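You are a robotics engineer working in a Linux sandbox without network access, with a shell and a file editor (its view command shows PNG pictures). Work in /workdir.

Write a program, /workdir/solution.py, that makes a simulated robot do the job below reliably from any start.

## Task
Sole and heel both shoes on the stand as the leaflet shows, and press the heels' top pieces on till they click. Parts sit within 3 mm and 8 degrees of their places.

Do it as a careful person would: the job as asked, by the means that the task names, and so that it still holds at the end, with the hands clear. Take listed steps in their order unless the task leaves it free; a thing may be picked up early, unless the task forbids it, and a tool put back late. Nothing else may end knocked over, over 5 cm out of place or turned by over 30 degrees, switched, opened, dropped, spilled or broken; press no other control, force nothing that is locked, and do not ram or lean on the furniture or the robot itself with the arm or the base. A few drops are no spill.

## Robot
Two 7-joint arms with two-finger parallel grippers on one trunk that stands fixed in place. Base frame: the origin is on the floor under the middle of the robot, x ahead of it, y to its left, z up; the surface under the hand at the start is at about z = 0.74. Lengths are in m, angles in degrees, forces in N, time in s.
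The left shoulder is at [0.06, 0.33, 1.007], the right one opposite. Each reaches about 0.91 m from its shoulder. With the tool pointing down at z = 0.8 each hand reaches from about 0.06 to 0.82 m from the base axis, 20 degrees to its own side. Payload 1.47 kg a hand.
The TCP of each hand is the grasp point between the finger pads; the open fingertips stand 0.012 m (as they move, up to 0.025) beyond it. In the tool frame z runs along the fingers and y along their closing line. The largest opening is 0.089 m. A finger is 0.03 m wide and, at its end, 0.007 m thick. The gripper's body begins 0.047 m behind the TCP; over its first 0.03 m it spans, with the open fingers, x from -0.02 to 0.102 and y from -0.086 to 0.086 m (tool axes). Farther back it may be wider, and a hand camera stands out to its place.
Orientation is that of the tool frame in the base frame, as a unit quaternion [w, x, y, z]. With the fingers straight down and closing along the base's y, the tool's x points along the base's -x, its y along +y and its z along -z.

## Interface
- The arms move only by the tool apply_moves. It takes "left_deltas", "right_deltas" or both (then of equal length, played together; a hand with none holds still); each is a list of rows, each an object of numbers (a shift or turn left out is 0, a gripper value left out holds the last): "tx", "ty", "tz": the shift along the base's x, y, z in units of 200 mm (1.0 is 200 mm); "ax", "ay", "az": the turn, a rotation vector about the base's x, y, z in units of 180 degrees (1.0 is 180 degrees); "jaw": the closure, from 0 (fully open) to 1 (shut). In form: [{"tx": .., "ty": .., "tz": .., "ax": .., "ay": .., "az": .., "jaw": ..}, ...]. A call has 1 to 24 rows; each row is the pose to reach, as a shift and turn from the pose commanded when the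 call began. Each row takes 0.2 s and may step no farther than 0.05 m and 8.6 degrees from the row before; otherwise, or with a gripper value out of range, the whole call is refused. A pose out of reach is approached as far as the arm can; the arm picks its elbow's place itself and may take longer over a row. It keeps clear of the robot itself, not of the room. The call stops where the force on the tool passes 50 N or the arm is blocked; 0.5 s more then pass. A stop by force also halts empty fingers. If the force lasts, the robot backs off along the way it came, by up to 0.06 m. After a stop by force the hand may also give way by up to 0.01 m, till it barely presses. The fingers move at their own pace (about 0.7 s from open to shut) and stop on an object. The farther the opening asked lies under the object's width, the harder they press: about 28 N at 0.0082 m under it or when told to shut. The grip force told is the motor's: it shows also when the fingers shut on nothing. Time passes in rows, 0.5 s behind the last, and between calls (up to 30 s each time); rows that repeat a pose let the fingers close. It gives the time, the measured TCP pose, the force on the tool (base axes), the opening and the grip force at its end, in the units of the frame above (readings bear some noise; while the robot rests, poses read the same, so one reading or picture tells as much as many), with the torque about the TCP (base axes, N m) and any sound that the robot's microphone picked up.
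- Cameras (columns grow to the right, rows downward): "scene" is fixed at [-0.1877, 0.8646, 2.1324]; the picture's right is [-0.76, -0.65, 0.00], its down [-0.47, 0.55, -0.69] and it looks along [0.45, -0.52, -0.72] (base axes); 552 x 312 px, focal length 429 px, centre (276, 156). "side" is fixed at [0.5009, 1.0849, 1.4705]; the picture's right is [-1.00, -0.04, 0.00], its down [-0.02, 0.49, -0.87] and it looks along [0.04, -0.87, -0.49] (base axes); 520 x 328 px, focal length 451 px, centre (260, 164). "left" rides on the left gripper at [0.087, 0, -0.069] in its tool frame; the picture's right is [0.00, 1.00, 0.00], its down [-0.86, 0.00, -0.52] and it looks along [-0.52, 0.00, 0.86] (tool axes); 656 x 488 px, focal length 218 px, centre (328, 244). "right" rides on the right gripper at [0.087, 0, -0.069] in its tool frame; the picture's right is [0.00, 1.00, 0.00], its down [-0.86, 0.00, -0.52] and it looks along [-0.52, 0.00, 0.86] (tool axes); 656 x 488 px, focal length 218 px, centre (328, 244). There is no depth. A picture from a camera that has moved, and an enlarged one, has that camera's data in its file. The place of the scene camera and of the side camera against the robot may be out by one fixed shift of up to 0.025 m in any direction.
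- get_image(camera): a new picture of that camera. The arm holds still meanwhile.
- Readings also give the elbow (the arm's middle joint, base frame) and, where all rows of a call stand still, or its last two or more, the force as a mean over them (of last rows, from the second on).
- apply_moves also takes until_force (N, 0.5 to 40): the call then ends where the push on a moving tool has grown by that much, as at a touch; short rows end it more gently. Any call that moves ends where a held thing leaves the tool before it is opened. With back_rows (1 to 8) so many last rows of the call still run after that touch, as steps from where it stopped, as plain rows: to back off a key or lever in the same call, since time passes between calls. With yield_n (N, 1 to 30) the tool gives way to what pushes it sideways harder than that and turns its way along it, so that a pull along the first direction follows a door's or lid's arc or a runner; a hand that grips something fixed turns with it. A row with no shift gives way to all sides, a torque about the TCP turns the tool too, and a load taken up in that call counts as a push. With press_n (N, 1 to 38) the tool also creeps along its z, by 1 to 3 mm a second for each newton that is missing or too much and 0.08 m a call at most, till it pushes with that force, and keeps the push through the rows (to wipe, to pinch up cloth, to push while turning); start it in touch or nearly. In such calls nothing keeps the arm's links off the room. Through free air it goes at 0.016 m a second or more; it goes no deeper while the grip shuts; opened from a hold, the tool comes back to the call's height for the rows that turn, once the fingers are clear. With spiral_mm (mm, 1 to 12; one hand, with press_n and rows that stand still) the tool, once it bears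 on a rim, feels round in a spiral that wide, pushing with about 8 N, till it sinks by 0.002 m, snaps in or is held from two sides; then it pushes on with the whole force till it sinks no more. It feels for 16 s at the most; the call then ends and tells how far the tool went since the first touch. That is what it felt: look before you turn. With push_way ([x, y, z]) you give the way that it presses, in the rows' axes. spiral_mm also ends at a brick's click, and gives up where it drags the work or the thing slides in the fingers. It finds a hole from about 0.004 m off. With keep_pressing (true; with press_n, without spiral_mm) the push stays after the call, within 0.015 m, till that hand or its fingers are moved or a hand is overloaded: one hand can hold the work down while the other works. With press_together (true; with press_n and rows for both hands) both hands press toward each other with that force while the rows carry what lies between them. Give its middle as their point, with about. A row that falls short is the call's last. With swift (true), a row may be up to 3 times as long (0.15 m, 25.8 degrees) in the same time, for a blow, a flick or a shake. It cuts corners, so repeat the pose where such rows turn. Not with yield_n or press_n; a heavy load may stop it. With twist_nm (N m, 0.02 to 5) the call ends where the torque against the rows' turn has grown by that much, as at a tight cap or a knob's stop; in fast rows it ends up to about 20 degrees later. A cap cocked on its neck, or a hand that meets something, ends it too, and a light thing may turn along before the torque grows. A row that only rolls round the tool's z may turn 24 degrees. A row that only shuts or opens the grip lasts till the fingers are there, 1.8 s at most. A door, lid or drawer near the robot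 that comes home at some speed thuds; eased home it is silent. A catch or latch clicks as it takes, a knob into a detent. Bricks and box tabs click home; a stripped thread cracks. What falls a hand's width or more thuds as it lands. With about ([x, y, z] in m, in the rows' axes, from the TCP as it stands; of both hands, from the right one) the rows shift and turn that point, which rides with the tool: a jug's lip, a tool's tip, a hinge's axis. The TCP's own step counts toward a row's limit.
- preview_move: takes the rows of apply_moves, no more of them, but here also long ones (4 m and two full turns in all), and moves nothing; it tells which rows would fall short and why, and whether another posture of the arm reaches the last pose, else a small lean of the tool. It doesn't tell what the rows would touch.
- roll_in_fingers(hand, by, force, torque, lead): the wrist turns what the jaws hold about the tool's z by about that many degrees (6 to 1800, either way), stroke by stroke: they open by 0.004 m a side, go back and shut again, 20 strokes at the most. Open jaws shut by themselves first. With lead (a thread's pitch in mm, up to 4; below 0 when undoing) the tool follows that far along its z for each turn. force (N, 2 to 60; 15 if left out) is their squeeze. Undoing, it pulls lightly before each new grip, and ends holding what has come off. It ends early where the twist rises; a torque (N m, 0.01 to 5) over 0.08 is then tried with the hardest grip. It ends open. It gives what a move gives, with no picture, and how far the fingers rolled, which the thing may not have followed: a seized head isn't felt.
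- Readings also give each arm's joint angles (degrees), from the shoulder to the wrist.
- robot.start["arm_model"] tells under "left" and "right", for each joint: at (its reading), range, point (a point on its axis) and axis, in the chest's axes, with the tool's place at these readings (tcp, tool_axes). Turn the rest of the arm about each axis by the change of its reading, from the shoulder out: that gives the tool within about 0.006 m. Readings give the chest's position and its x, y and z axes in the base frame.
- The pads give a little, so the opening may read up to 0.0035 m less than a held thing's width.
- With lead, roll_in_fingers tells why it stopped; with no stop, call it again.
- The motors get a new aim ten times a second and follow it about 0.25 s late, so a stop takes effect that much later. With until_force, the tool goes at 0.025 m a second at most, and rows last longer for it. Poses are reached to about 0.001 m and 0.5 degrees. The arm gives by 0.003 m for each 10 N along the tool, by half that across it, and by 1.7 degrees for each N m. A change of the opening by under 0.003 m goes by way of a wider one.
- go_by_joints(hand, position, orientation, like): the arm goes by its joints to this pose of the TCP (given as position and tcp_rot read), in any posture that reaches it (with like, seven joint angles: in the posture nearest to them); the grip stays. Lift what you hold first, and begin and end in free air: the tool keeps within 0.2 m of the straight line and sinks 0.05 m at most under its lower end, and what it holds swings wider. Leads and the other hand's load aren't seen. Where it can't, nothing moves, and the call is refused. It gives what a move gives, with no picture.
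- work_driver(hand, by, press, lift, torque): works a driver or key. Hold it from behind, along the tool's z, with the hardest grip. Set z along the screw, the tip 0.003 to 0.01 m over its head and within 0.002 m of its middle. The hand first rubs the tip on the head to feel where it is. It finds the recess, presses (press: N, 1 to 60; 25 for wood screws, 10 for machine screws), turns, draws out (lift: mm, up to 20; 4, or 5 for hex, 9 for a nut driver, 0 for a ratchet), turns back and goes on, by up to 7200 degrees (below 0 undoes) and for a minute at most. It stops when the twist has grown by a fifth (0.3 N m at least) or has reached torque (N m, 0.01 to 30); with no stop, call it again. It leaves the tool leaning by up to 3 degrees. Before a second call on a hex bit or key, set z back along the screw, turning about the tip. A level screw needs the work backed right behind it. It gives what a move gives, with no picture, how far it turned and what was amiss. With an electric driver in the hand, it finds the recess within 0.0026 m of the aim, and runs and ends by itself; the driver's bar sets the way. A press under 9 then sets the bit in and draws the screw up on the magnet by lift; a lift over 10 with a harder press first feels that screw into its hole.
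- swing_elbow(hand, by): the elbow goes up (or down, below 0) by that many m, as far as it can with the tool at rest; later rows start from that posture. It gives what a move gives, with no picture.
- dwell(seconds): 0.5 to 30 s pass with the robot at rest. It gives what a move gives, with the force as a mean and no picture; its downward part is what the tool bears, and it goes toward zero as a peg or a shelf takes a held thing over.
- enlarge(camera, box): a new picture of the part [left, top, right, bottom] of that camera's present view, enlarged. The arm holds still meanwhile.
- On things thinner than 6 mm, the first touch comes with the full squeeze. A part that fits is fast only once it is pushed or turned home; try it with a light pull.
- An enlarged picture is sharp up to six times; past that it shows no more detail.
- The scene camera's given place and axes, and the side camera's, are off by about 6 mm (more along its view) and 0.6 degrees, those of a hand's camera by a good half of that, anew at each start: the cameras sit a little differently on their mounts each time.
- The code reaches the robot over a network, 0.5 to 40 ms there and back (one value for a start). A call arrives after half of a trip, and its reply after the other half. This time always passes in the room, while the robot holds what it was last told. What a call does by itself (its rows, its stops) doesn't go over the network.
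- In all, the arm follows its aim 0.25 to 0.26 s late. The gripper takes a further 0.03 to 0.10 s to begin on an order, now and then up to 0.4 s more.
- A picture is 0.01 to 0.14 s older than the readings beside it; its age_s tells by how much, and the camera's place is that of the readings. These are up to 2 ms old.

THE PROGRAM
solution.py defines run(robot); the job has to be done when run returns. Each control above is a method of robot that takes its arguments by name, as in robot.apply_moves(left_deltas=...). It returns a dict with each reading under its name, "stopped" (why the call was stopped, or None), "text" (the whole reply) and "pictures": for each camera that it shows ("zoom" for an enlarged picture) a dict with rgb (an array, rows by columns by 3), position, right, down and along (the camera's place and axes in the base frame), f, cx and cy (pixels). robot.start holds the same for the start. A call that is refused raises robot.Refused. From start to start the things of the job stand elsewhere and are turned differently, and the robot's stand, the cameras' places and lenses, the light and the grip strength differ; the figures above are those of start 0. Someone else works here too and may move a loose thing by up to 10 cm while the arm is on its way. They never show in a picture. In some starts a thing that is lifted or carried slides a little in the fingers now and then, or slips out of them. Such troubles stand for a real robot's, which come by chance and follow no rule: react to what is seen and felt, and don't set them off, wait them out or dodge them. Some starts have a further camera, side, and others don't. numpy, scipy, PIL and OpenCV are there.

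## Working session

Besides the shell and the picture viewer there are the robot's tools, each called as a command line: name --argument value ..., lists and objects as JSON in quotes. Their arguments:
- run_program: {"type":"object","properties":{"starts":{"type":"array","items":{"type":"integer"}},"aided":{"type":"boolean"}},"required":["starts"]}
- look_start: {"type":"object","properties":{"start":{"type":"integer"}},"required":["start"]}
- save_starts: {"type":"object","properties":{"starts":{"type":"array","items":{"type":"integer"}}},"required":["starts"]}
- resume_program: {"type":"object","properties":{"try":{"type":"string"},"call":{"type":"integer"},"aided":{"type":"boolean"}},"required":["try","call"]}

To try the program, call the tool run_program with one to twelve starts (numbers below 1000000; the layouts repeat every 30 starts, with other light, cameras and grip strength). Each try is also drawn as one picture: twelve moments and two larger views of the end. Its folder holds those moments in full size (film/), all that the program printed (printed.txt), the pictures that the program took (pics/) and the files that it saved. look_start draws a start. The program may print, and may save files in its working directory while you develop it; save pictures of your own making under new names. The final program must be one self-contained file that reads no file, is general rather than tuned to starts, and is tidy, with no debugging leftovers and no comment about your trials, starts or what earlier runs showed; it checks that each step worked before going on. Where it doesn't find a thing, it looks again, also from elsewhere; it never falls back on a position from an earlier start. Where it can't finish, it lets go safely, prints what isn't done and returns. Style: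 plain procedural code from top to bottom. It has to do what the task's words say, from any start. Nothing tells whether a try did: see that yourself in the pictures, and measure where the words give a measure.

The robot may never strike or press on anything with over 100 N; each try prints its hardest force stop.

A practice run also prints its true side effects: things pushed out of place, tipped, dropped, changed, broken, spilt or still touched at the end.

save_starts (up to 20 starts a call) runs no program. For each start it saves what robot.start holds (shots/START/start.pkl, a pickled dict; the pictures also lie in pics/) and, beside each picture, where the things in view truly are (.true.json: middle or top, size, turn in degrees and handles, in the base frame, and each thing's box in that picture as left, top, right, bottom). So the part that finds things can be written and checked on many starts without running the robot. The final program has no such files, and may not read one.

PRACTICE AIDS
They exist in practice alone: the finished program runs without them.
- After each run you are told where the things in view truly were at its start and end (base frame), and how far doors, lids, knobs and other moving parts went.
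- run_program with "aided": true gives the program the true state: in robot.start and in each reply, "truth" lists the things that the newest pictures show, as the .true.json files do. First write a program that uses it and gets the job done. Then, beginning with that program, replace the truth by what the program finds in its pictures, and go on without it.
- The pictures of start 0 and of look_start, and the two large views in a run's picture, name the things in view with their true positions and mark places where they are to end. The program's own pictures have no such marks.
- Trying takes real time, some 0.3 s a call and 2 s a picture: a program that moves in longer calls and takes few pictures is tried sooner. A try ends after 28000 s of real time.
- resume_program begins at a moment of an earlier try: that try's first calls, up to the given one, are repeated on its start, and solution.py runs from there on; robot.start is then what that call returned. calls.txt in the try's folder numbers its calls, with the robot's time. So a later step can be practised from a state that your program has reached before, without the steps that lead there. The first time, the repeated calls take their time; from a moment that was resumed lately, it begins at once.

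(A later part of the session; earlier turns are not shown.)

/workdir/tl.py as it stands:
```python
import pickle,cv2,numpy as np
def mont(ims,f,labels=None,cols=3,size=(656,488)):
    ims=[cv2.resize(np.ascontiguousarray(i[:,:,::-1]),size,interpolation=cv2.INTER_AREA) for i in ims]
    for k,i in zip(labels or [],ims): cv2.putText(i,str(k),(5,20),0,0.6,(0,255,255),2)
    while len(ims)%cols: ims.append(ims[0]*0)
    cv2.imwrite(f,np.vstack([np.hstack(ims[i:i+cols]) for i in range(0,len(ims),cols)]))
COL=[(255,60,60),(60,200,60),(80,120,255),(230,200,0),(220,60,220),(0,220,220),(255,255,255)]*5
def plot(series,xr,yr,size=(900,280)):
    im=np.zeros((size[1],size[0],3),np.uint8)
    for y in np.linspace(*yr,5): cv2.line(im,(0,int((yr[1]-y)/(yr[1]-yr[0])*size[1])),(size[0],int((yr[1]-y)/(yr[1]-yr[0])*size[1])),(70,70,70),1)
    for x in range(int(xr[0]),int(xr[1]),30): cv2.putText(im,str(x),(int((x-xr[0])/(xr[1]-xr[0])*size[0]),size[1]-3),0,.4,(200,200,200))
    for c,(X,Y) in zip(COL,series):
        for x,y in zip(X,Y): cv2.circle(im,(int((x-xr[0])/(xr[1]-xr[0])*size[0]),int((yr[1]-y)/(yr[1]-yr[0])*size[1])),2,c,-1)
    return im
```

run_program --starts '[1040,1041,1042,1043,1044,1045,1046,1047,1048,1049]'

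```text
start 1040: the program ran to its end; ended at 778 s after 557 calls; force stops 0; side effects: none; picture: runs/043_start1040/film.png
truly, at the start (base frame, m): blue shank middle [0.678, -0.372, 0.757], turned 1.0 degrees; right-foot cork filler middle [0.567, -0.374, 0.757], turned 1.0 degrees; right-foot treaded outsole middle [0.569, -0.191, 0.758], turned 1.0 degrees; cream heel lift middle [0.616, -0.292, 0.758], turned 1.0 degrees; brown heel lift middle [0.453, -0.296, 0.758], turned 1.0 degrees; orange heel lift middle [0.7, -0.29, 0.758], turned 1.0 degrees; red heel lift middle [0.537, -0.294, 0.758], turned 1.0 degrees; blue shank middle [0.716, 0.443, 0.757], turned 10.0 degrees; left-foot cork filler middle [0.606, 0.424, 0.757], turned 10.0 degrees; left-foot treaded outsole middle [0.644, 0.245, 0.758], turned 10.0 degrees; cream heel lift middle [0.59, 0.338, 0.758], turned 10.0 degrees; brown heel lift middle [0.752, 0.367, 0.758], turned 10.0 degrees; orange heel lift middle [0.511, 0.325, 0.758], turned 10.0 degrees; red heel lift middle [0.674, 0.353, 0.758], turned 10.0 degrees; black heel top piece middle [0.461, -0.376, 0.759], turned 1.0 degrees; black heel top piece middle [0.502, 0.405, 0.759], turned 10.0 degrees
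truly, at the end (base frame, m): right-foot cork filler middle [0.741, -0.045, 0.868], turned -1.0 degrees; right-foot treaded outsole middle [0.675, -0.045, 0.875], turned 0.0 degrees; cream heel lift middle [0.586, -0.045, 0.884], turned 0.0 degrees; brown heel lift middle [0.587, -0.045, 0.893], turned 0.0 degrees; orange heel lift middle [0.588, -0.045, 0.902], turned 0.0 degrees; red heel lift middle [0.589, -0.045, 0.911], turned 0.0 degrees; blue shank middle [0.662, 0.071, 0.868], turned 0.0 degrees; left-foot cork filler middle [0.742, 0.076, 0.868], turned 0.0 degrees; left-foot treaded outsole middle [0.675, 0.075, 0.875], turned 0.0 degrees; cream heel lift middle [0.586, 0.075, 0.884], turned 0.0 degrees; brown heel lift middle [0.587, 0.075, 0.893], turned 0.0 degrees; orange heel lift middle [0.588, 0.075, 0.902], turned 0.0 degrees; red heel lift middle [0.589, 0.076, 0.911], turned 0.0 degrees; black heel top piece middle [0.589, -0.045, 0.921], turned 0.0 degrees; black heel top piece middle [0.589, 0.075, 0.921], turned 0.0 degrees; left-foot parts board middle [0.635, 0.328, 0.747], turned -80.0 degrees
Both shoes are soled and heeled.

start 1041: the program ran to its end; ended at 746 s after 530 calls; force stops 0; side effects: none; picture: runs/043_start1041/film.png
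truly, at the start (base frame, m): blue shank middle [0.687, -0.373, 0.757], turned -3.0 degrees; right-foot cork filler middle [0.576, -0.368, 0.757], turned -3.0 degrees; right-foot treaded outsole middle [0.591, -0.185, 0.758], turned -3.0 degrees; cream heel lift middle [0.631, -0.289, 0.758], turned -3.0 degrees; brown heel lift middle [0.468, -0.281, 0.758], turned -3.0 degrees; orange heel lift middle [0.715, -0.293, 0.758], turned -3.0 degrees; red heel lift middle [0.552, -0.285, 0.758], turned -3.0 degrees; blue shank middle [0.766, 0.45, 0.757], turned 13.0 degrees; left-foot cork filler middle [0.657, 0.425, 0.757], turned 13.0 degrees; left-foot treaded outsole middle [0.705, 0.248, 0.758], turned 13.0 degrees; cream heel lift middle [0.646, 0.338, 0.758], turned 13.0 degrees; brown heel lift middle [0.806, 0.376, 0.758], turned 13.0 degrees; orange heel lift middle [0.568, 0.32, 0.758], turned 13.0 degrees; red heel lift middle [0.728, 0.358, 0.758], turned 13.0 degrees; black heel top piece middle [0.47, -0.362, 0.759], turned -3.0 degrees; black heel top piece middle [0.554, 0.4, 0.759], turned 13.0 degrees
truly, at the end (base frame, m): blue shank middle [0.662, -0.041, 0.868], turned -1.0 degrees; right-foot cork filler middle [0.741, -0.045, 0.868], turned -1.0 degrees; right-foot treaded outsole middle [0.675, -0.045, 0.875], turned 0.0 degrees; cream heel lift middle [0.586, -0.045, 0.884], turned 0.0 degrees; brown heel lift middle [0.587, -0.045, 0.893], turned 0.0 degrees; orange heel lift middle [0.588, -0.045, 0.902], turned 0.0 degrees; red heel lift middle [0.589, -0.044, 0.911], turned 0.0 degrees; blue shank middle [0.662, 0.071, 0.868], turned 0.0 degrees; left-foot cork filler middle [0.741, 0.076, 0.868], turned 0.0 degrees; left-foot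 treaded outsole middle [0.675, 0.075, 0.875], turned 0.0 degrees; cream heel lift middle [0.586, 0.075, 0.884], turned 0.0 degrees; brown heel lift middle [0.586, 0.076, 0.893], turned 0.0 degrees; orange heel lift middle [0.588, 0.075, 0.902], turned 0.0 degrees; red heel lift middle [0.589, 0.075, 0.911], turned 0.0 degrees; black heel top piece middle [0.589, -0.045, 0.921], turned 0.0 degrees; black heel top piece middle [0.589, 0.075, 0.921], turned 0.0 degrees
Both shoes are soled and heeled.

start 1042: the program ran to its end; ended at 737 s after 519 calls; force stops 0; side effects: none; picture: runs/043_start1042/film.png
truly, at the start (base frame, m): blue shank middle [0.688, -0.413, 0.757], turned -16.0 degrees; right-foot cork filler middle [0.581, -0.382, 0.757], turned -16.0 degrees; right-foot treaded outsole middle [0.638, -0.208, 0.758], turned -16.0 degrees; cream heel lift middle [0.653, -0.318, 0.758], turned -16.0 degrees; brown heel lift middle [0.496, -0.273, 0.758], turned -16.0 degrees; orange heel lift middle [0.733, -0.341, 0.758], turned -16.0 degrees; red heel lift middle [0.577, -0.296, 0.758], turned -16.0 degrees; blue shank middle [0.82, 0.388, 0.757], turned -11.0 degrees; left-foot cork filler middle [0.711, 0.41, 0.757], turned -11.0 degrees; left-foot treaded outsole middle [0.682, 0.229, 0.758], turned -11.0 degrees; cream heel lift middle [0.665, 0.336, 0.758], turned -11.0 degrees; brown heel lift middle [0.827, 0.304, 0.758], turned -11.0 degrees; orange heel lift middle [0.587, 0.351, 0.758], turned -11.0 degrees; red heel lift middle [0.749, 0.319, 0.758], turned -11.0 degrees; black heel top piece middle [0.479, -0.353, 0.759], turned -16.0 degrees; black heel top piece middle [0.607, 0.43, 0.759], turned -11.0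 degrees
truly, at the end (base frame, m): blue shank middle [0.662, -0.041, 0.868], turned 0.0 degrees; right-foot cork filler middle [0.742, -0.045, 0.868], turned 0.0 degrees; right-foot treaded outsole middle [0.675, -0.045, 0.875], turned 0.0 degrees; cream heel lift middle [0.586, -0.045, 0.884], turned 0.0 degrees; brown heel lift middle [0.587, -0.045, 0.893], turned 0.0 degrees; orange heel lift middle [0.588, -0.045, 0.902], turned 0.0 degrees; red heel lift middle [0.589, -0.045, 0.911], turned 0.0 degrees; blue shank middle [0.662, 0.071, 0.868], turned 0.0 degrees; left-foot cork filler middle [0.741, 0.075, 0.868], turned 1.0 degrees; left-foot treaded outsole middle [0.675, 0.075, 0.875], turned 0.0 degrees; cream heel lift middle [0.586, 0.075, 0.884], turned 0.0 degrees; brown heel lift middle [0.587, 0.075, 0.893], turned 0.0 degrees; orange heel lift middle [0.588, 0.075, 0.902], turned 0.0 degrees; red heel lift middle [0.589, 0.075, 0.911], turned 0.0 degrees; black heel top piece middle [0.589, -0.045, 0.921], turned 0.0 degrees; black heel top piece middle [0.589, 0.075, 0.921], turned 0.0 degrees
Both shoes are soled and heeled.

start 1043: the program ran to its end; ended at 790 s after 546 calls; force stops 0; side effects: none; picture: runs/043_start1043/film.png
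truly, at the start (base frame, m): blue shank middle [0.653, -0.405, 0.757], turned 2.0 degrees; right-foot cork filler middle [0.541, -0.409, 0.757], turned 2.0 degrees; right-foot treaded outsole middle [0.541, -0.226, 0.758], turned 2.0 degrees; cream heel lift middle [0.59, -0.326, 0.758], turned 2.0 degrees; brown heel lift middle [0.427, -0.333, 0.758], turned 2.0 degrees; orange heel lift middle [0.673, -0.323, 0.758], turned 2.0 degrees; red heel lift middle [0.51, -0.329, 0.758], turned 2.0 degrees; blue shank middle [0.774, 0.342, 0.757], turned 2.0 degrees; left-foot cork filler middle [0.662, 0.338, 0.757], turned 2.0 degrees; left-foot treaded outsole middle [0.677, 0.155, 0.758], turned 2.0 degrees; cream heel lift middle [0.635, 0.255, 0.758], turned 2.0 degrees; brown heel lift middle [0.8, 0.262, 0.758], turned 2.0 degrees; orange heel lift middle [0.555, 0.252, 0.758], turned 2.0 degrees; red heel lift middle [0.72, 0.259, 0.758], turned 2.0 degrees; black heel top piece middle [0.435, -0.413, 0.759], turned 2.0 degrees; black heel top piece middle [0.556, 0.333, 0.759], turned 2.0 degrees
truly, at the end (base frame, m): blue shank middle [0.612, -0.091, 0.868], turned 0.0 degrees; right-foot cork filler middle [0.691, -0.095, 0.868], turned 1.0 degrees; right-foot treaded outsole middle [0.625, -0.095, 0.875], turned 0.0 degrees; cream heel lift middle [0.536, -0.095, 0.884], turned 0.0 degrees; brown heel lift middle [0.537, -0.095, 0.893], turned 0.0 degrees; orange heel lift middle [0.538, -0.095, 0.902], turned 0.0 degrees; red heel lift middle [0.539, -0.095, 0.911], turned 0.0 degrees; blue shank middle [0.612, 0.021, 0.868], turned 1.0 degrees; left-foot cork filler middle [0.692, 0.025, 0.868], turned -1.0 degrees; left-foot treaded outsole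 middle [0.625, 0.026, 0.875], turned 0.0 degrees; cream heel lift middle [0.536, 0.026, 0.884], turned 0.0 degrees; brown heel lift middle [0.537, 0.025, 0.893], turned 0.0 degrees; orange heel lift middle [0.538, 0.025, 0.902], turned 0.0 degrees; red heel lift middle [0.539, 0.026, 0.911], turned 0.0 degrees; black heel top piece middle [0.539, -0.095, 0.921], turned 0.0 degrees; black heel top piece middle [0.539, 0.025, 0.921], turned 0.0 degrees
Both shoes are soled and heeled.

start 1044: the program ran to its end; ended at 778 s after 547 calls; force stops 0; side effects: none; picture: runs/043_start1044/film.png
truly, at the start (base frame, m): blue shank middle [0.716, -0.41, 0.757], turned 8.0 degrees; right-foot cork filler middle [0.605, -0.425, 0.757], turned 8.0 degrees; right-foot treaded outsole middle [0.587, -0.243, 0.758], turned 8.0 degrees; cream heel lift middle [0.645, -0.338, 0.758], turned 8.0 degrees; brown heel lift middle [0.484, -0.36, 0.758], turned 8.0 degrees; orange heel lift middle [0.728, -0.327, 0.758], turned 8.0 degrees; red heel lift middle [0.567, -0.349, 0.758], turned 8.0 degrees; blue shank middle [0.776, 0.396, 0.757], turned 11.0 degrees; left-foot cork filler middle [0.666, 0.376, 0.757], turned 11.0 degrees; left-foot treaded outsole middle [0.706, 0.198, 0.758], turned 11.0 degrees; cream heel lift middle [0.651, 0.291, 0.758], turned 11.0 degrees; brown heel lift middle [0.813, 0.321, 0.758], turned 11.0 degrees; orange heel lift middle [0.572, 0.276, 0.758], turned 11.0 degrees; red heel lift middle [0.734, 0.306, 0.758], turned 11.0 degrees; black heel top piece middle [0.5, -0.439, 0.759], turned 8.0 degrees; black heel top piece middle [0.562, 0.356, 0.759], turned 11.0 degrees
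truly, at the end (base frame, m): blue shank middle [0.612, -0.09, 0.868], turned 0.0 degrees; right-foot cork filler middle [0.692, -0.095, 0.868], turned 0.0 degrees; right-foot treaded outsole middle [0.626, -0.095, 0.875], turned 0.0 degrees; cream heel lift middle [0.536, -0.095, 0.884], turned 0.0 degrees; brown heel lift middle [0.537, -0.095, 0.893], turned 0.0 degrees; orange heel lift middle [0.538, -0.094, 0.902], turned 0.0 degrees; red heel lift middle [0.539, -0.095, 0.911], turned 0.0 degrees; blue shank middle [0.612, 0.021, 0.868], turned 0.0 degrees; left-foot cork filler middle [0.693, 0.026, 0.868], turned 0.0 degrees; left-foot treaded outsole middle [0.625, 0.025, 0.875], turned 0.0 degrees; cream heel lift middle [0.536, 0.025, 0.884], turned 0.0 degrees; brown heel lift middle [0.537, 0.025, 0.893], turned 0.0 degrees; orange heel lift middle [0.538, 0.025, 0.902], turned 0.0 degrees; red heel lift middle [0.539, 0.025, 0.911], turned 0.0 degrees; black heel top piece middle [0.539, -0.095, 0.921], turned 0.0 degrees; black heel top piece middle [0.539, 0.025, 0.921], turned 0.0 degrees
Both shoes are soled and heeled.

start 1045: the program ran to its end; ended at 783 s after 563 calls; force stops 0; side effects: none; picture: runs/043_start1045/film.png
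truly, at the start (base frame, m): blue shank middle [0.657, -0.41, 0.757], turned -11.0 degrees; right-foot cork filler middle [0.547, -0.39, 0.757], turned -11.0 degrees; right-foot treaded outsole middle [0.587, -0.211, 0.758], turned -11.0 degrees; cream heel lift middle [0.613, -0.319, 0.758], turned -11.0 degrees; brown heel lift middle [0.452, -0.289, 0.758], turned -11.0 degrees; orange heel lift middle [0.695, -0.335, 0.758], turned -11.0 degrees; red heel lift middle [0.535, -0.305, 0.758], turned -11.0 degrees; blue shank middle [0.819, 0.423, 0.757], turned 1.0 degrees; left-foot cork filler middle [0.707, 0.421, 0.757], turned 1.0 degrees; left-foot treaded outsole middle [0.717, 0.238, 0.758], turned 1.0 degrees; cream heel lift middle [0.678, 0.339, 0.758], turned 1.0 degrees; brown heel lift middle [0.843, 0.342, 0.758], turned 1.0 degrees; orange heel lift middle [0.598, 0.338, 0.758], turned 1.0 degrees; red heel lift middle [0.763, 0.341, 0.758], turned 1.0 degrees; black heel top piece middle [0.443, -0.37, 0.759], turned -11.0 degrees; black heel top piece middle [0.601, 0.419, 0.759], turned 1.0 degrees
truly, at the end (base frame, m): blue shank middle [0.662, -0.041, 0.868], turned 1.0 degrees; right-foot cork filler middle [0.741, -0.046, 0.868], turned 0.0 degrees; right-foot treaded outsole middle [0.675, -0.045, 0.875], turned 0.0 degrees; cream heel lift middle [0.586, -0.045, 0.884], turned 0.0 degrees; brown heel lift middle [0.587, -0.045, 0.893], turned 0.0 degrees; orange heel lift middle [0.588, -0.045, 0.902], turned 0.0 degrees; red heel lift middle [0.589, -0.045, 0.911], turned 0.0 degrees; blue shank middle [0.662, 0.071, 0.868], turned 0.0 degrees; left-foot cork filler middle [0.741, 0.075, 0.868], turned 0.0 degrees; left-foot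 treaded outsole middle [0.675, 0.075, 0.875], turned 0.0 degrees; cream heel lift middle [0.586, 0.075, 0.884], turned 0.0 degrees; brown heel lift middle [0.587, 0.075, 0.893], turned 0.0 degrees; orange heel lift middle [0.587, 0.075, 0.902], turned 0.0 degrees; red heel lift middle [0.589, 0.075, 0.911], turned 0.0 degrees; black heel top piece middle [0.589, -0.045, 0.921], turned 0.0 degrees; black heel top piece middle [0.589, 0.075, 0.921], turned 0.0 degrees
Both shoes are soled and heeled.

start 1046: the program ran to its end; ended at 928 s after 652 calls; force stops 0; side effects: none; picture: runs/043_start1046/film.png
truly, at the start (base frame, m): blue shank middle [0.699, -0.449, 0.757], turned -7.0 degrees; right-foot cork filler middle [0.588, -0.437, 0.757], turned -7.0 degrees; right-foot treaded outsole middle [0.616, -0.256, 0.758], turned -7.0 degrees; cream heel lift middle [0.649, -0.362, 0.758], turned -7.0 degrees; brown heel lift middle [0.487, -0.343, 0.758], turned -7.0 degrees; orange heel lift middle [0.732, -0.372, 0.758], turned -7.0 degrees; red heel lift middle [0.57, -0.353, 0.758], turned -7.0 degrees; blue shank middle [0.766, 0.35, 0.757], turned -7.0 degrees; left-foot cork filler middle [0.656, 0.364, 0.757], turned -7.0 degrees; left-foot treaded outsole middle [0.639, 0.182, 0.758], turned -7.0 degrees; cream heel lift middle [0.615, 0.287, 0.758], turned -7.0 degrees; brown heel lift middle [0.779, 0.267, 0.758], turned -7.0 degrees; orange heel lift middle [0.536, 0.297, 0.758], turned -7.0 degrees; red heel lift middle [0.699, 0.277, 0.758], turned -7.0 degrees; black heel top piece middle [0.483, -0.424, 0.759], turned -7.0 degrees; black heel top piece middle [0.55, 0.377, 0.759], turned -7.0 degrees
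truly, at the end (base frame, m): blue shank middle [0.662, -0.091, 0.868], turned -1.0 degrees; right-foot cork filler middle [0.742, -0.095, 0.868], turned -1.0 degrees; right-foot treaded outsole middle [0.675, -0.095, 0.875], turned 0.0 degrees; cream heel lift middle [0.586, -0.095, 0.884], turned 0.0 degrees; brown heel lift middle [0.587, -0.095, 0.893], turned 0.0 degrees; orange heel lift middle [0.588, -0.094, 0.902], turned 0.0 degrees; red heel lift middle [0.589, -0.095, 0.911], turned 0.0 degrees; blue shank middle [0.662, 0.021, 0.868], turned 0.0 degrees; left-foot cork filler middle [0.742, 0.025, 0.868], turned 1.0 degrees; left-foot treaded outsole middle [0.675, 0.026, 0.875], turned 0.0 degrees; cream heel lift middle [0.586, 0.026, 0.884], turned 0.0 degrees; brown heel lift middle [0.587, 0.025, 0.893], turned 0.0 degrees; orange heel lift middle [0.588, 0.026, 0.902], turned 0.0 degrees; red heel lift middle [0.589, 0.026, 0.911], turned 0.0 degrees; black heel top piece middle [0.589, -0.095, 0.921], turned 0.0 degrees; black heel top piece middle [0.589, 0.025, 0.921], turned 0.0 degrees
Both shoes are soled and heeled.

start 1047: the program ran to its end; ended at 744 s after 530 calls; force stops 0; side effects: none; picture: runs/043_start1047/film.png
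truly, at the start (base frame, m): blue shank middle [0.669, -0.41, 0.757], turned -8.0 degrees; right-foot cork filler middle [0.559, -0.395, 0.757], turned -8.0 degrees; right-foot treaded outsole middle [0.59, -0.215, 0.758], turned -8.0 degrees; cream heel lift middle [0.621, -0.322, 0.758], turned -8.0 degrees; brown heel lift middle [0.459, -0.299, 0.758], turned -8.0 degrees; orange heel lift middle [0.704, -0.333, 0.758], turned -8.0 degrees; red heel lift middle [0.542, -0.311, 0.758], turned -8.0 degrees; blue shank middle [0.707, 0.4, 0.757], turned -5.0 degrees; left-foot cork filler middle [0.596, 0.411, 0.757], turned -5.0 degrees; left-foot treaded outsole middle [0.585, 0.228, 0.758], turned -5.0 degrees; cream heel lift middle [0.558, 0.333, 0.758], turned -5.0 degrees; brown heel lift middle [0.722, 0.318, 0.758], turned -5.0 degrees; orange heel lift middle [0.478, 0.34, 0.758], turned -5.0 degrees; red heel lift middle [0.642, 0.325, 0.758], turned -5.0 degrees; black heel top piece middle [0.454, -0.38, 0.759], turned -8.0 degrees; black heel top piece middle [0.49, 0.421, 0.759], turned -5.0 degrees
truly, at the end (base frame, m): blue shank middle [0.612, -0.04, 0.868], turned 0.0 degrees; right-foot cork filler middle [0.691, -0.045, 0.868], turned -1.0 degrees; right-foot treaded outsole middle [0.625, -0.045, 0.875], turned 0.0 degrees; cream heel lift middle [0.536, -0.045, 0.884], turned 0.0 degrees; brown heel lift middle [0.537, -0.045, 0.893], turned 0.0 degrees; orange heel lift middle [0.538, -0.045, 0.902], turned 0.0 degrees; red heel lift middle [0.539, -0.044, 0.911], turned 0.0 degrees; blue shank middle [0.612, 0.072, 0.868], turned 0.0 degrees; left-foot cork filler middle [0.692, 0.076, 0.868], turned 0.0 degrees; left-foot treaded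 outsole middle [0.625, 0.075, 0.875], turned 0.0 degrees; cream heel lift middle [0.536, 0.075, 0.884], turned 0.0 degrees; brown heel lift middle [0.537, 0.075, 0.893], turned 0.0 degrees; orange heel lift middle [0.538, 0.075, 0.902], turned 0.0 degrees; red heel lift middle [0.539, 0.075, 0.911], turned 0.0 degrees; black heel top piece middle [0.539, -0.045, 0.921], turned 0.0 degrees; black heel top piece middle [0.539, 0.075, 0.921], turned 0.0 degrees
Both shoes are soled and heeled.

start 1048: the program ran to its end; ended at 826 s after 580 calls; force stops 0; side effects: none; picture: runs/043_start1048/film.png
truly, at the start (base frame, m): blue shank middle [0.717, -0.408, 0.757], turned 6.0 degrees; right-foot cork filler middle [0.606, -0.421, 0.757], turned 6.0 degrees; right-foot treaded outsole middle [0.592, -0.239, 0.758], turned 6.0 degrees; cream heel lift middle [0.648, -0.335, 0.758], turned 6.0 degrees; brown heel lift middle [0.486, -0.353, 0.758], turned 6.0 degrees; orange heel lift middle [0.731, -0.325, 0.758], turned 6.0 degrees; red heel lift middle [0.569, -0.343, 0.758], turned 6.0 degrees; blue shank middle [0.768, 0.33, 0.757], turned 0.0 degrees; left-foot cork filler middle [0.657, 0.331, 0.757], turned 0.0 degrees; left-foot treaded outsole middle [0.662, 0.148, 0.758], turned 0.0 degrees; cream heel lift middle [0.625, 0.25, 0.758], turned 0.0 degrees; brown heel lift middle [0.79, 0.249, 0.758], turned 0.0 degrees; orange heel lift middle [0.545, 0.251, 0.758], turned 0.0 degrees; red heel lift middle [0.71, 0.249, 0.758], turned 0.0 degrees; black heel top piece middle [0.501, -0.433, 0.759], turned 6.0 degrees; black heel top piece middle [0.551, 0.332, 0.759], turned 0.0 degrees
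truly, at the end (base frame, m): blue shank middle [0.612, -0.091, 0.868], turned 1.0 degrees; right-foot cork filler middle [0.692, -0.095, 0.868], turned -1.0 degrees; right-foot treaded outsole middle [0.625, -0.095, 0.875], turned 0.0 degrees; cream heel lift middle [0.536, -0.094, 0.884], turned 0.0 degrees; brown heel lift middle [0.537, -0.094, 0.893], turned 0.0 degrees; orange heel lift middle [0.538, -0.094, 0.902], turned 0.0 degrees; red heel lift middle [0.539, -0.095, 0.911], turned 0.0 degrees; blue shank middle [0.612, 0.021, 0.868], turned 0.0 degrees; left-foot cork filler middle [0.692, 0.026, 0.868], turned 1.0 degrees; left-foot treaded outsole middle [0.625, 0.026, 0.875], turned 0.0 degrees; cream heel lift middle [0.536, 0.025, 0.884], turned 0.0 degrees; brown heel lift middle [0.537, 0.025, 0.893], turned 0.0 degrees; orange heel lift middle [0.538, 0.025, 0.902], turned 0.0 degrees; red heel lift middle [0.539, 0.025, 0.911], turned 0.0 degrees; black heel top piece middle [0.539, -0.095, 0.921], turned 0.0 degrees; black heel top piece middle [0.539, 0.025, 0.921], turned 0.0 degrees
Both shoes are soled and heeled.

start 1049: the program ran to its end; ended at 742 s after 516 calls; force stops 0; side effects: none; picture: runs/043_start1049/film.png
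truly, at the start (base frame, m): blue shank middle [0.633, -0.5, 0.757], turned 1.0 degrees; right-foot cork filler middle [0.521, -0.502, 0.757], turned 1.0 degrees; right-foot treaded outsole middle [0.524, -0.319, 0.758], turned 1.0 degrees; cream heel lift middle [0.571, -0.42, 0.758], turned 1.0 degrees; brown heel lift middle [0.408, -0.423, 0.758], turned 1.0 degrees; orange heel lift middle [0.655, -0.418, 0.758], turned 1.0 degrees; red heel lift middle [0.492, -0.422, 0.758], turned 1.0 degrees; blue shank middle [0.617, 0.33, 0.757], turned 8.0 degrees; left-foot cork filler middle [0.506, 0.315, 0.757], turned 8.0 degrees; left-foot treaded outsole middle [0.539, 0.134, 0.758], turned 8.0 degrees; cream heel lift middle [0.488, 0.23, 0.758], turned 8.0 degrees; brown heel lift middle [0.651, 0.253, 0.758], turned 8.0 degrees; orange heel lift middle [0.408, 0.218, 0.758], turned 8.0 degrees; red heel lift middle [0.572, 0.242, 0.758], turned 8.0 degrees; black heel top piece middle [0.415, -0.504, 0.759], turned 1.0 degrees; black heel top piece middle [0.401, 0.299, 0.759], turned 8.0 degrees
truly, at the end (base frame, m): blue shank middle [0.612, -0.141, 0.868], turned 1.0 degrees; right-foot cork filler middle [0.692, -0.145, 0.868], turned -1.0 degrees; right-foot treaded outsole middle [0.625, -0.146, 0.875], turned 0.0 degrees; cream heel lift middle [0.536, -0.145, 0.884], turned 0.0 degrees; brown heel lift middle [0.537, -0.145, 0.893], turned 0.0 degrees; orange heel lift middle [0.538, -0.145, 0.902], turned 0.0 degrees; red heel lift middle [0.539, -0.145, 0.911], turned 0.0 degrees; blue shank middle [0.612, -0.029, 0.868], turned 0.0 degrees; left-foot cork filler middle [0.691, -0.025, 0.868], turned 0.0 degrees; left-foot treaded outsole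 middle [0.625, -0.025, 0.875], turned 0.0 degrees; cream heel lift middle [0.536, -0.025, 0.884], turned 0.0 degrees; brown heel lift middle [0.537, -0.025, 0.893], turned 0.0 degrees; orange heel lift middle [0.538, -0.025, 0.902], turned 1.0 degrees; red heel lift middle [0.539, -0.025, 0.911], turned 0.0 degrees; black heel top piece middle [0.539, -0.145, 0.921], turned 0.0 degrees; black heel top piece middle [0.539, -0.025, 0.921], turned 0.0 degrees
Both shoes are soled and heeled.
```

```bash
cd /workdir; cp solution.py src/final_run043.py.bak; cat seq.py fp.py; python3 seq.py 043; ls runs/043_start1040 | head; head -5 runs/043_start1040/calls.txt
```

```text
import sys,glob,re
for d in sorted(glob.glob('runs/%s_*'%sys.argv[1])):
    s=''.join({'apply_moves':'.','enlarge':'e','get_image':' G','go_by_joints':''}[l.split()[3]] for l in open(d+'/calls.txt'))
    gs=[re.sub(r'\.+',lambda m:str(len(m.group())),g) for g in s.split(' ')[1:]]
    print(d[-4:],len(gs),' '.join('%d:%s'%(i,'ok' if re.fullmatch(r'Ge+[12]e1e([789]|1[01])e[678]e[23]',g) else 'TOP' if re.fullmatch(r'Ge+[12]e1e([789]|1[01])e6e7e2',g) else g) for i,g in enumerate(gs) if i>1))
import sys,glob,json,os,numpy as np,cv2
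from tl import *
def pics(run):
    calls=[l.split() for l in open('runs/%s/calls.txt'%run)]
    ns=[(int(c[0]),float(c[1]),c[3]) for c in calls if c[3] in('enlarge','get_image')]
    fs=sorted([f for f in glob.glob('runs/%s/pics/*.png'%run) if not os.path.basename(f).startswith('000_')],key=lambda f:int(os.path.basename(f).split('_')[0]))
    assert len(fs)==len(ns),(len(fs),len(ns))
    groups=[]
    for n,f in zip(ns,fs):
        if n[2]=='get_image': groups.append([])
        groups[-1].append((n[0],n[1],f,json.load(open(f[:-3]+'json'))))
    return groups
def rd(f): return cv2.imread(f)[...,::-1].copy()
if __name__=='__main__':
    ims=[];lab=[]
    for a in sys.argv[1:]:
        run,g,*sl=a.split(':'); G=pics(run)[int(g)]
        if sl: G=[G[int(i)] for i in sl[0].split(',')]
        for n,t,f,j in G: ims.append(rd(f)); lab.append('%s g%s #%d %.0fs'%(run[9:],g,n,t))
    mont(ims,'v/a.png',lab,5,(380,283))
1040 22 2:ok 3:ok 4:ok 5:ok 6:Gee1 7:ok 8:Gee1 9:ok 10:ok 11:ok 12:ok 13:ok 14:Ge2e1e6 15:ok 16:ok 17:ok 18:ok 19:TOP 20:Ge2e1e7 21:TOP
1041 18 2:ok 3:ok 4:ok 5:Ge2e1e9e10e8e3 6:ok 7:ok 8:ok 9:ok 10:ok 11:ok 12:ok 13:ok 14:ok 15:ok 16:TOP 17:Ge2e1e9e3e6e7e2
1042 19 2:ok 3:ok 4:ok 5:ok 6:Geee1 7:ok 8:ok 9:ok 10:ok 11:Ge3e1e9e7e3 12:ok 13:ok 14:ok 15:ok 16:ok 17:TOP 18:TOP
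1043 19 2:ok 3:ok 4:Ge2e1e9e6e8e3 5:Ge2e1e9e10e3 6:Geee1 7:Ge2e1e8e4e1e4e4e8e3 8:ok 9:ok 10:ok 11:ok 12:ok 13:ok 14:ok 15:ok 16:ok 17:TOP 18:TOP
1044 21 2:ok 3:ok 4:ok 5:Ge2e1e6 6:Ge1e1e9e10e3 7:Gee1 8:ok 9:ok 10:ok 11:ok 12:ok 13:ok 14:Ge1e1e9e1e7e3 15:ok 16:ok 17:ok 18:Ge2e1e7 19:TOP 20:TOP
1045 20 2:ok 3:ok 4:ok 5:ok 6:Gee1 7:ok 8:Ge2e1e9e2e2 9:Ge2e1e8e1e8e3 10:ok 11:ok 12:Ge3e1e9e3e7e3 13:ok 14:ok 15:ok 16:ok 17:Ge2e1e9e1e7e2 18:TOP 19:TOP
1046 25 2:ok 3:ok 4:ok 5:ok 6:Geee1 7:ok 8:Ge2e1e8e4e8e3 9:ok 10:ok 11:ok 12:ok 13:Ge2e1e11e2e2 14:Ge2e1e10e2e2 15:Ge2e1e14 16:Ge2e1e8e3e7e3 17:ok 18:ok 19:ok 20:Ge2e1e9e2e2 21:Ge2e1e8 22:Ge3e1e15 23:TOP 24:TOP
1047 19 2:ok 3:ok 4:ok 5:Ge2e1e9e10e3 6:ok 7:ok 8:ok 9:ok 10:ok 11:ok 12:ok 13:ok 14:ok 15:ok 16:TOP 17:Ge1 18:Ge3e1e9e6e7e2
1048 22 2:Ge2e1e9e3e6e3 3:ok 4:ok 5:ok 6:Ge2e1e10e2e2 7:ok 8:ok 9:ok 10:ok 11:ok 12:ok 13:ok 14:ok 15:ok 16:Ge1e1e6 17:ok 18:Ge2e1e6 19:Ge1e1e14 20:TOP 21:TOP
1049 18 2:ok 3:ok 4:ok 5:ok 6:ok 7:ok 8:ok 9:ok 10:ok 11:ok 12:ok 13:ok 14:ok 15:ok 16:TOP 17:TOP
calls.txt
film
film.png
pics
printed.txt
solution.py
1 3.1 s apply_moves
2 5.9 s apply_moves
3 6.8 s go_by_joints
4 9.5 s apply_moves
5 11.0 s go_by_joints
```

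View /workdir/runs/043_start1040/film.png

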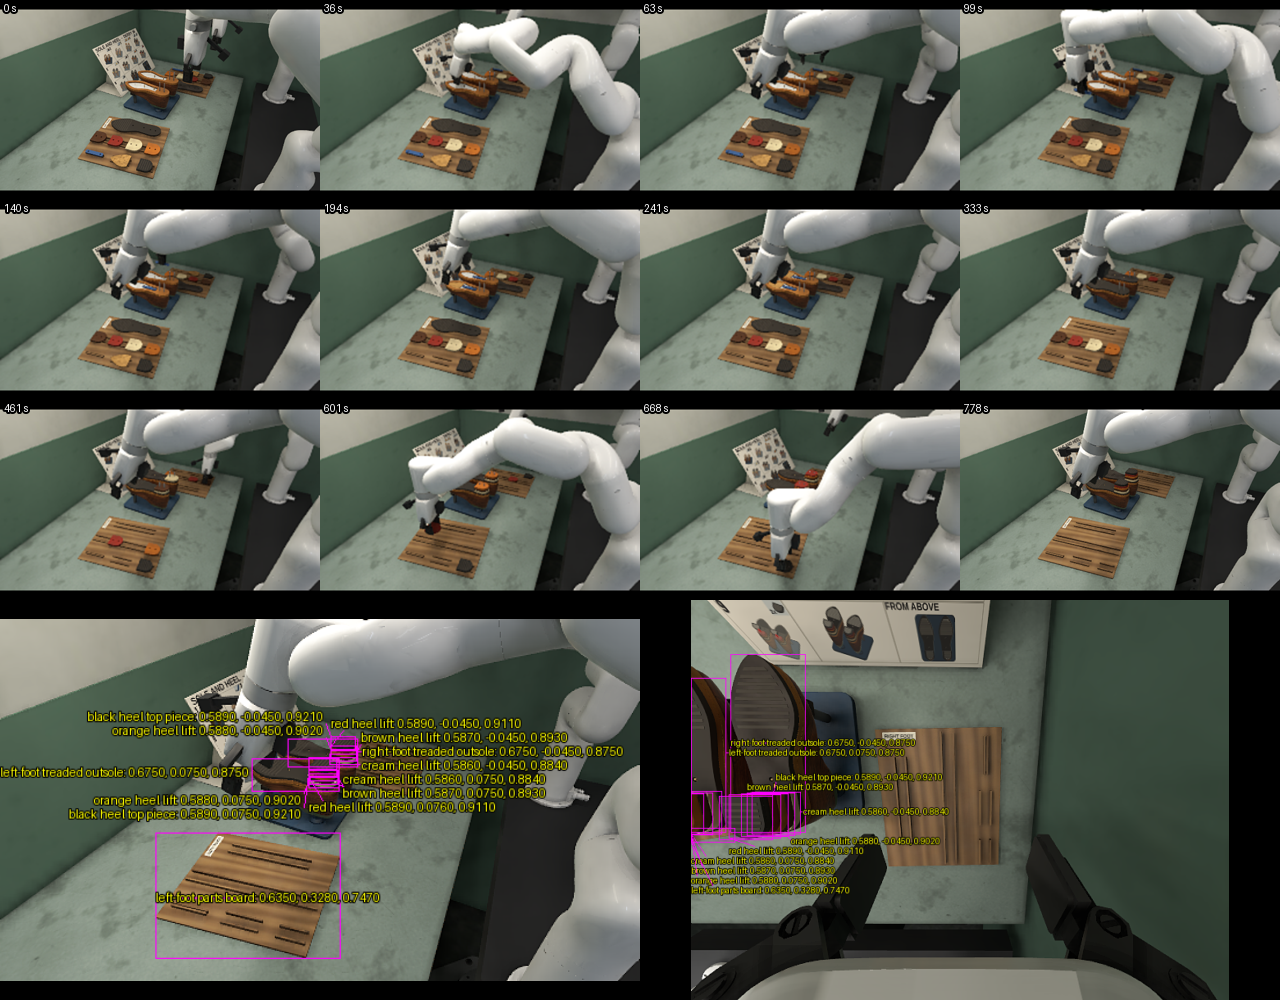

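```bash
cd /workdir; python3 fp.py 043_start1040:3:-1 043_start1040:9:0 043_start1040:14:1,3 043_start1040:15:1 043_start1040:20:1 043_start1040:21:1 043_start1044:5:1 043_start1044:6:1 043_start1044:18:1 043_start1044:19:1 043_start1045:8:1,4,5,6 043_start1045:9:0,1 043_start1048:6:4,5 043_start1048:7:0; cp v/a.png v/b.png; python3 fp.py 043_start1046:13:1,4,5,6 043_start1046:14:1,4,5 043_start1046:15:0,1 043_start1046:16:1 043_start1046:20:1,4,5 043_start1046:21:1 043_start1046:22:1 043_start1048:16:1 043_start1048:17:1 043_start1048:18:1 043_start1048:19:1 043_start1048:20:1
```

```text
Traceback (most recent call last):
  File "/workdir/fp.py", line 18, in <module>
    if sl: G=[G[int(i)] for i in sl[0].split(',')]
              ~^^^^^^^^
IndexError: list index out of range
Traceback (most recent call last):
  File "/workdir/fp.py", line 18, in <module>
    if sl: G=[G[int(i)] for i in sl[0].split(',')]
              ~^^^^^^^^
IndexError: list index out of range
```

View /workdir/v/b.png

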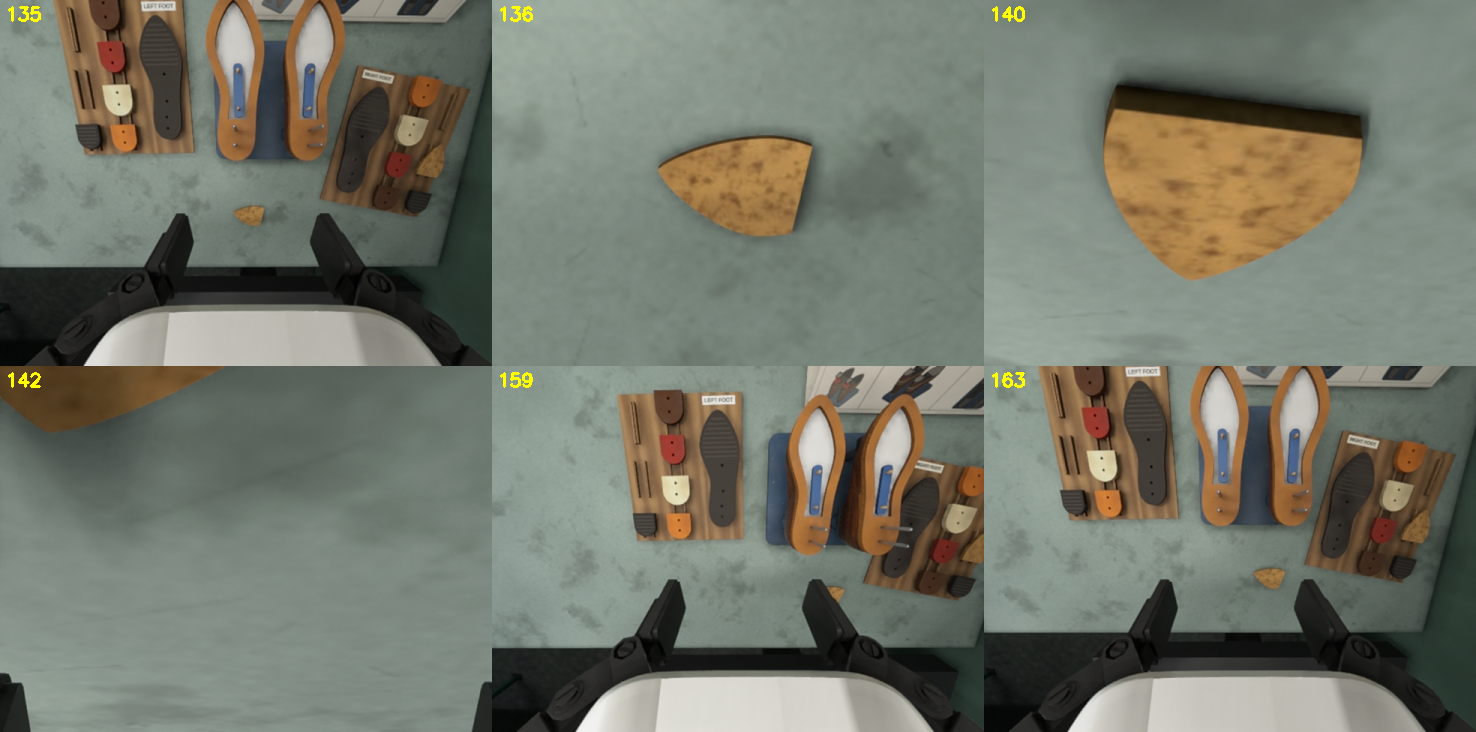

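View /workdir/v/a.png

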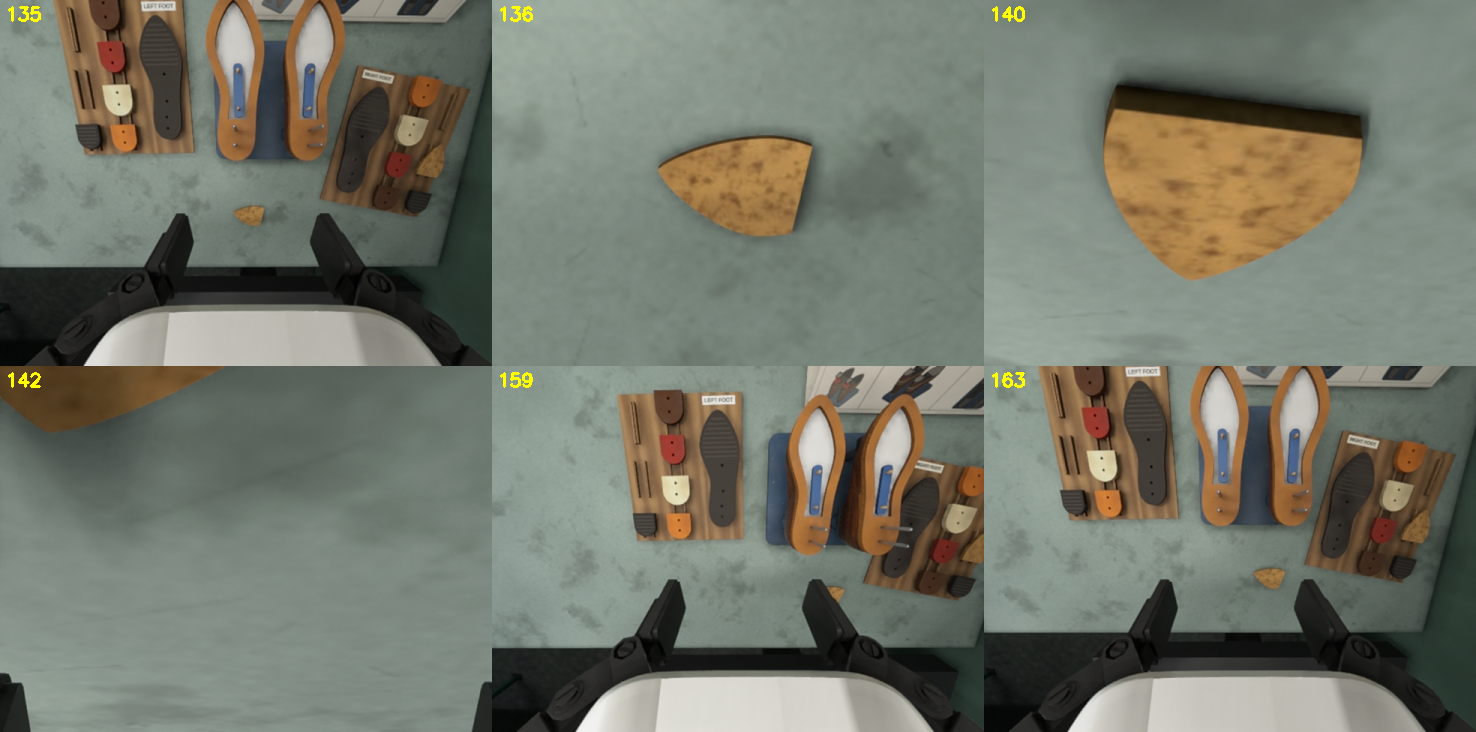

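```bash
cd /workdir; python3 fp.py 043_start1040:3:-1 043_start1040:9:0 043_start1040:14:1,3 043_start1040:15:1 043_start1040:20:1 043_start1040:21:1 043_start1044:5:1 043_start1044:6:1 043_start1044:18:1 043_start1044:19:1 043_start1045:8:1,4,5 043_start1045:9:0,1 043_start1048:6:0,4,5 043_start1048:7:0 && cp v/a.png v/b.png && python3 fp.py 043_start1046:13:1,3,4,5 043_start1046:14:1,4,5 043_start1046:15:0,1 043_start1046:16:1 043_start1046:20:1,4,5 043_start1046:21:1 043_start1046:22:1 043_start1048:16:1 043_start1048:17:1 043_start1048:18:1 043_start1048:19:1 043_start1048:20:1 && echo ok
```

```text
ok
```

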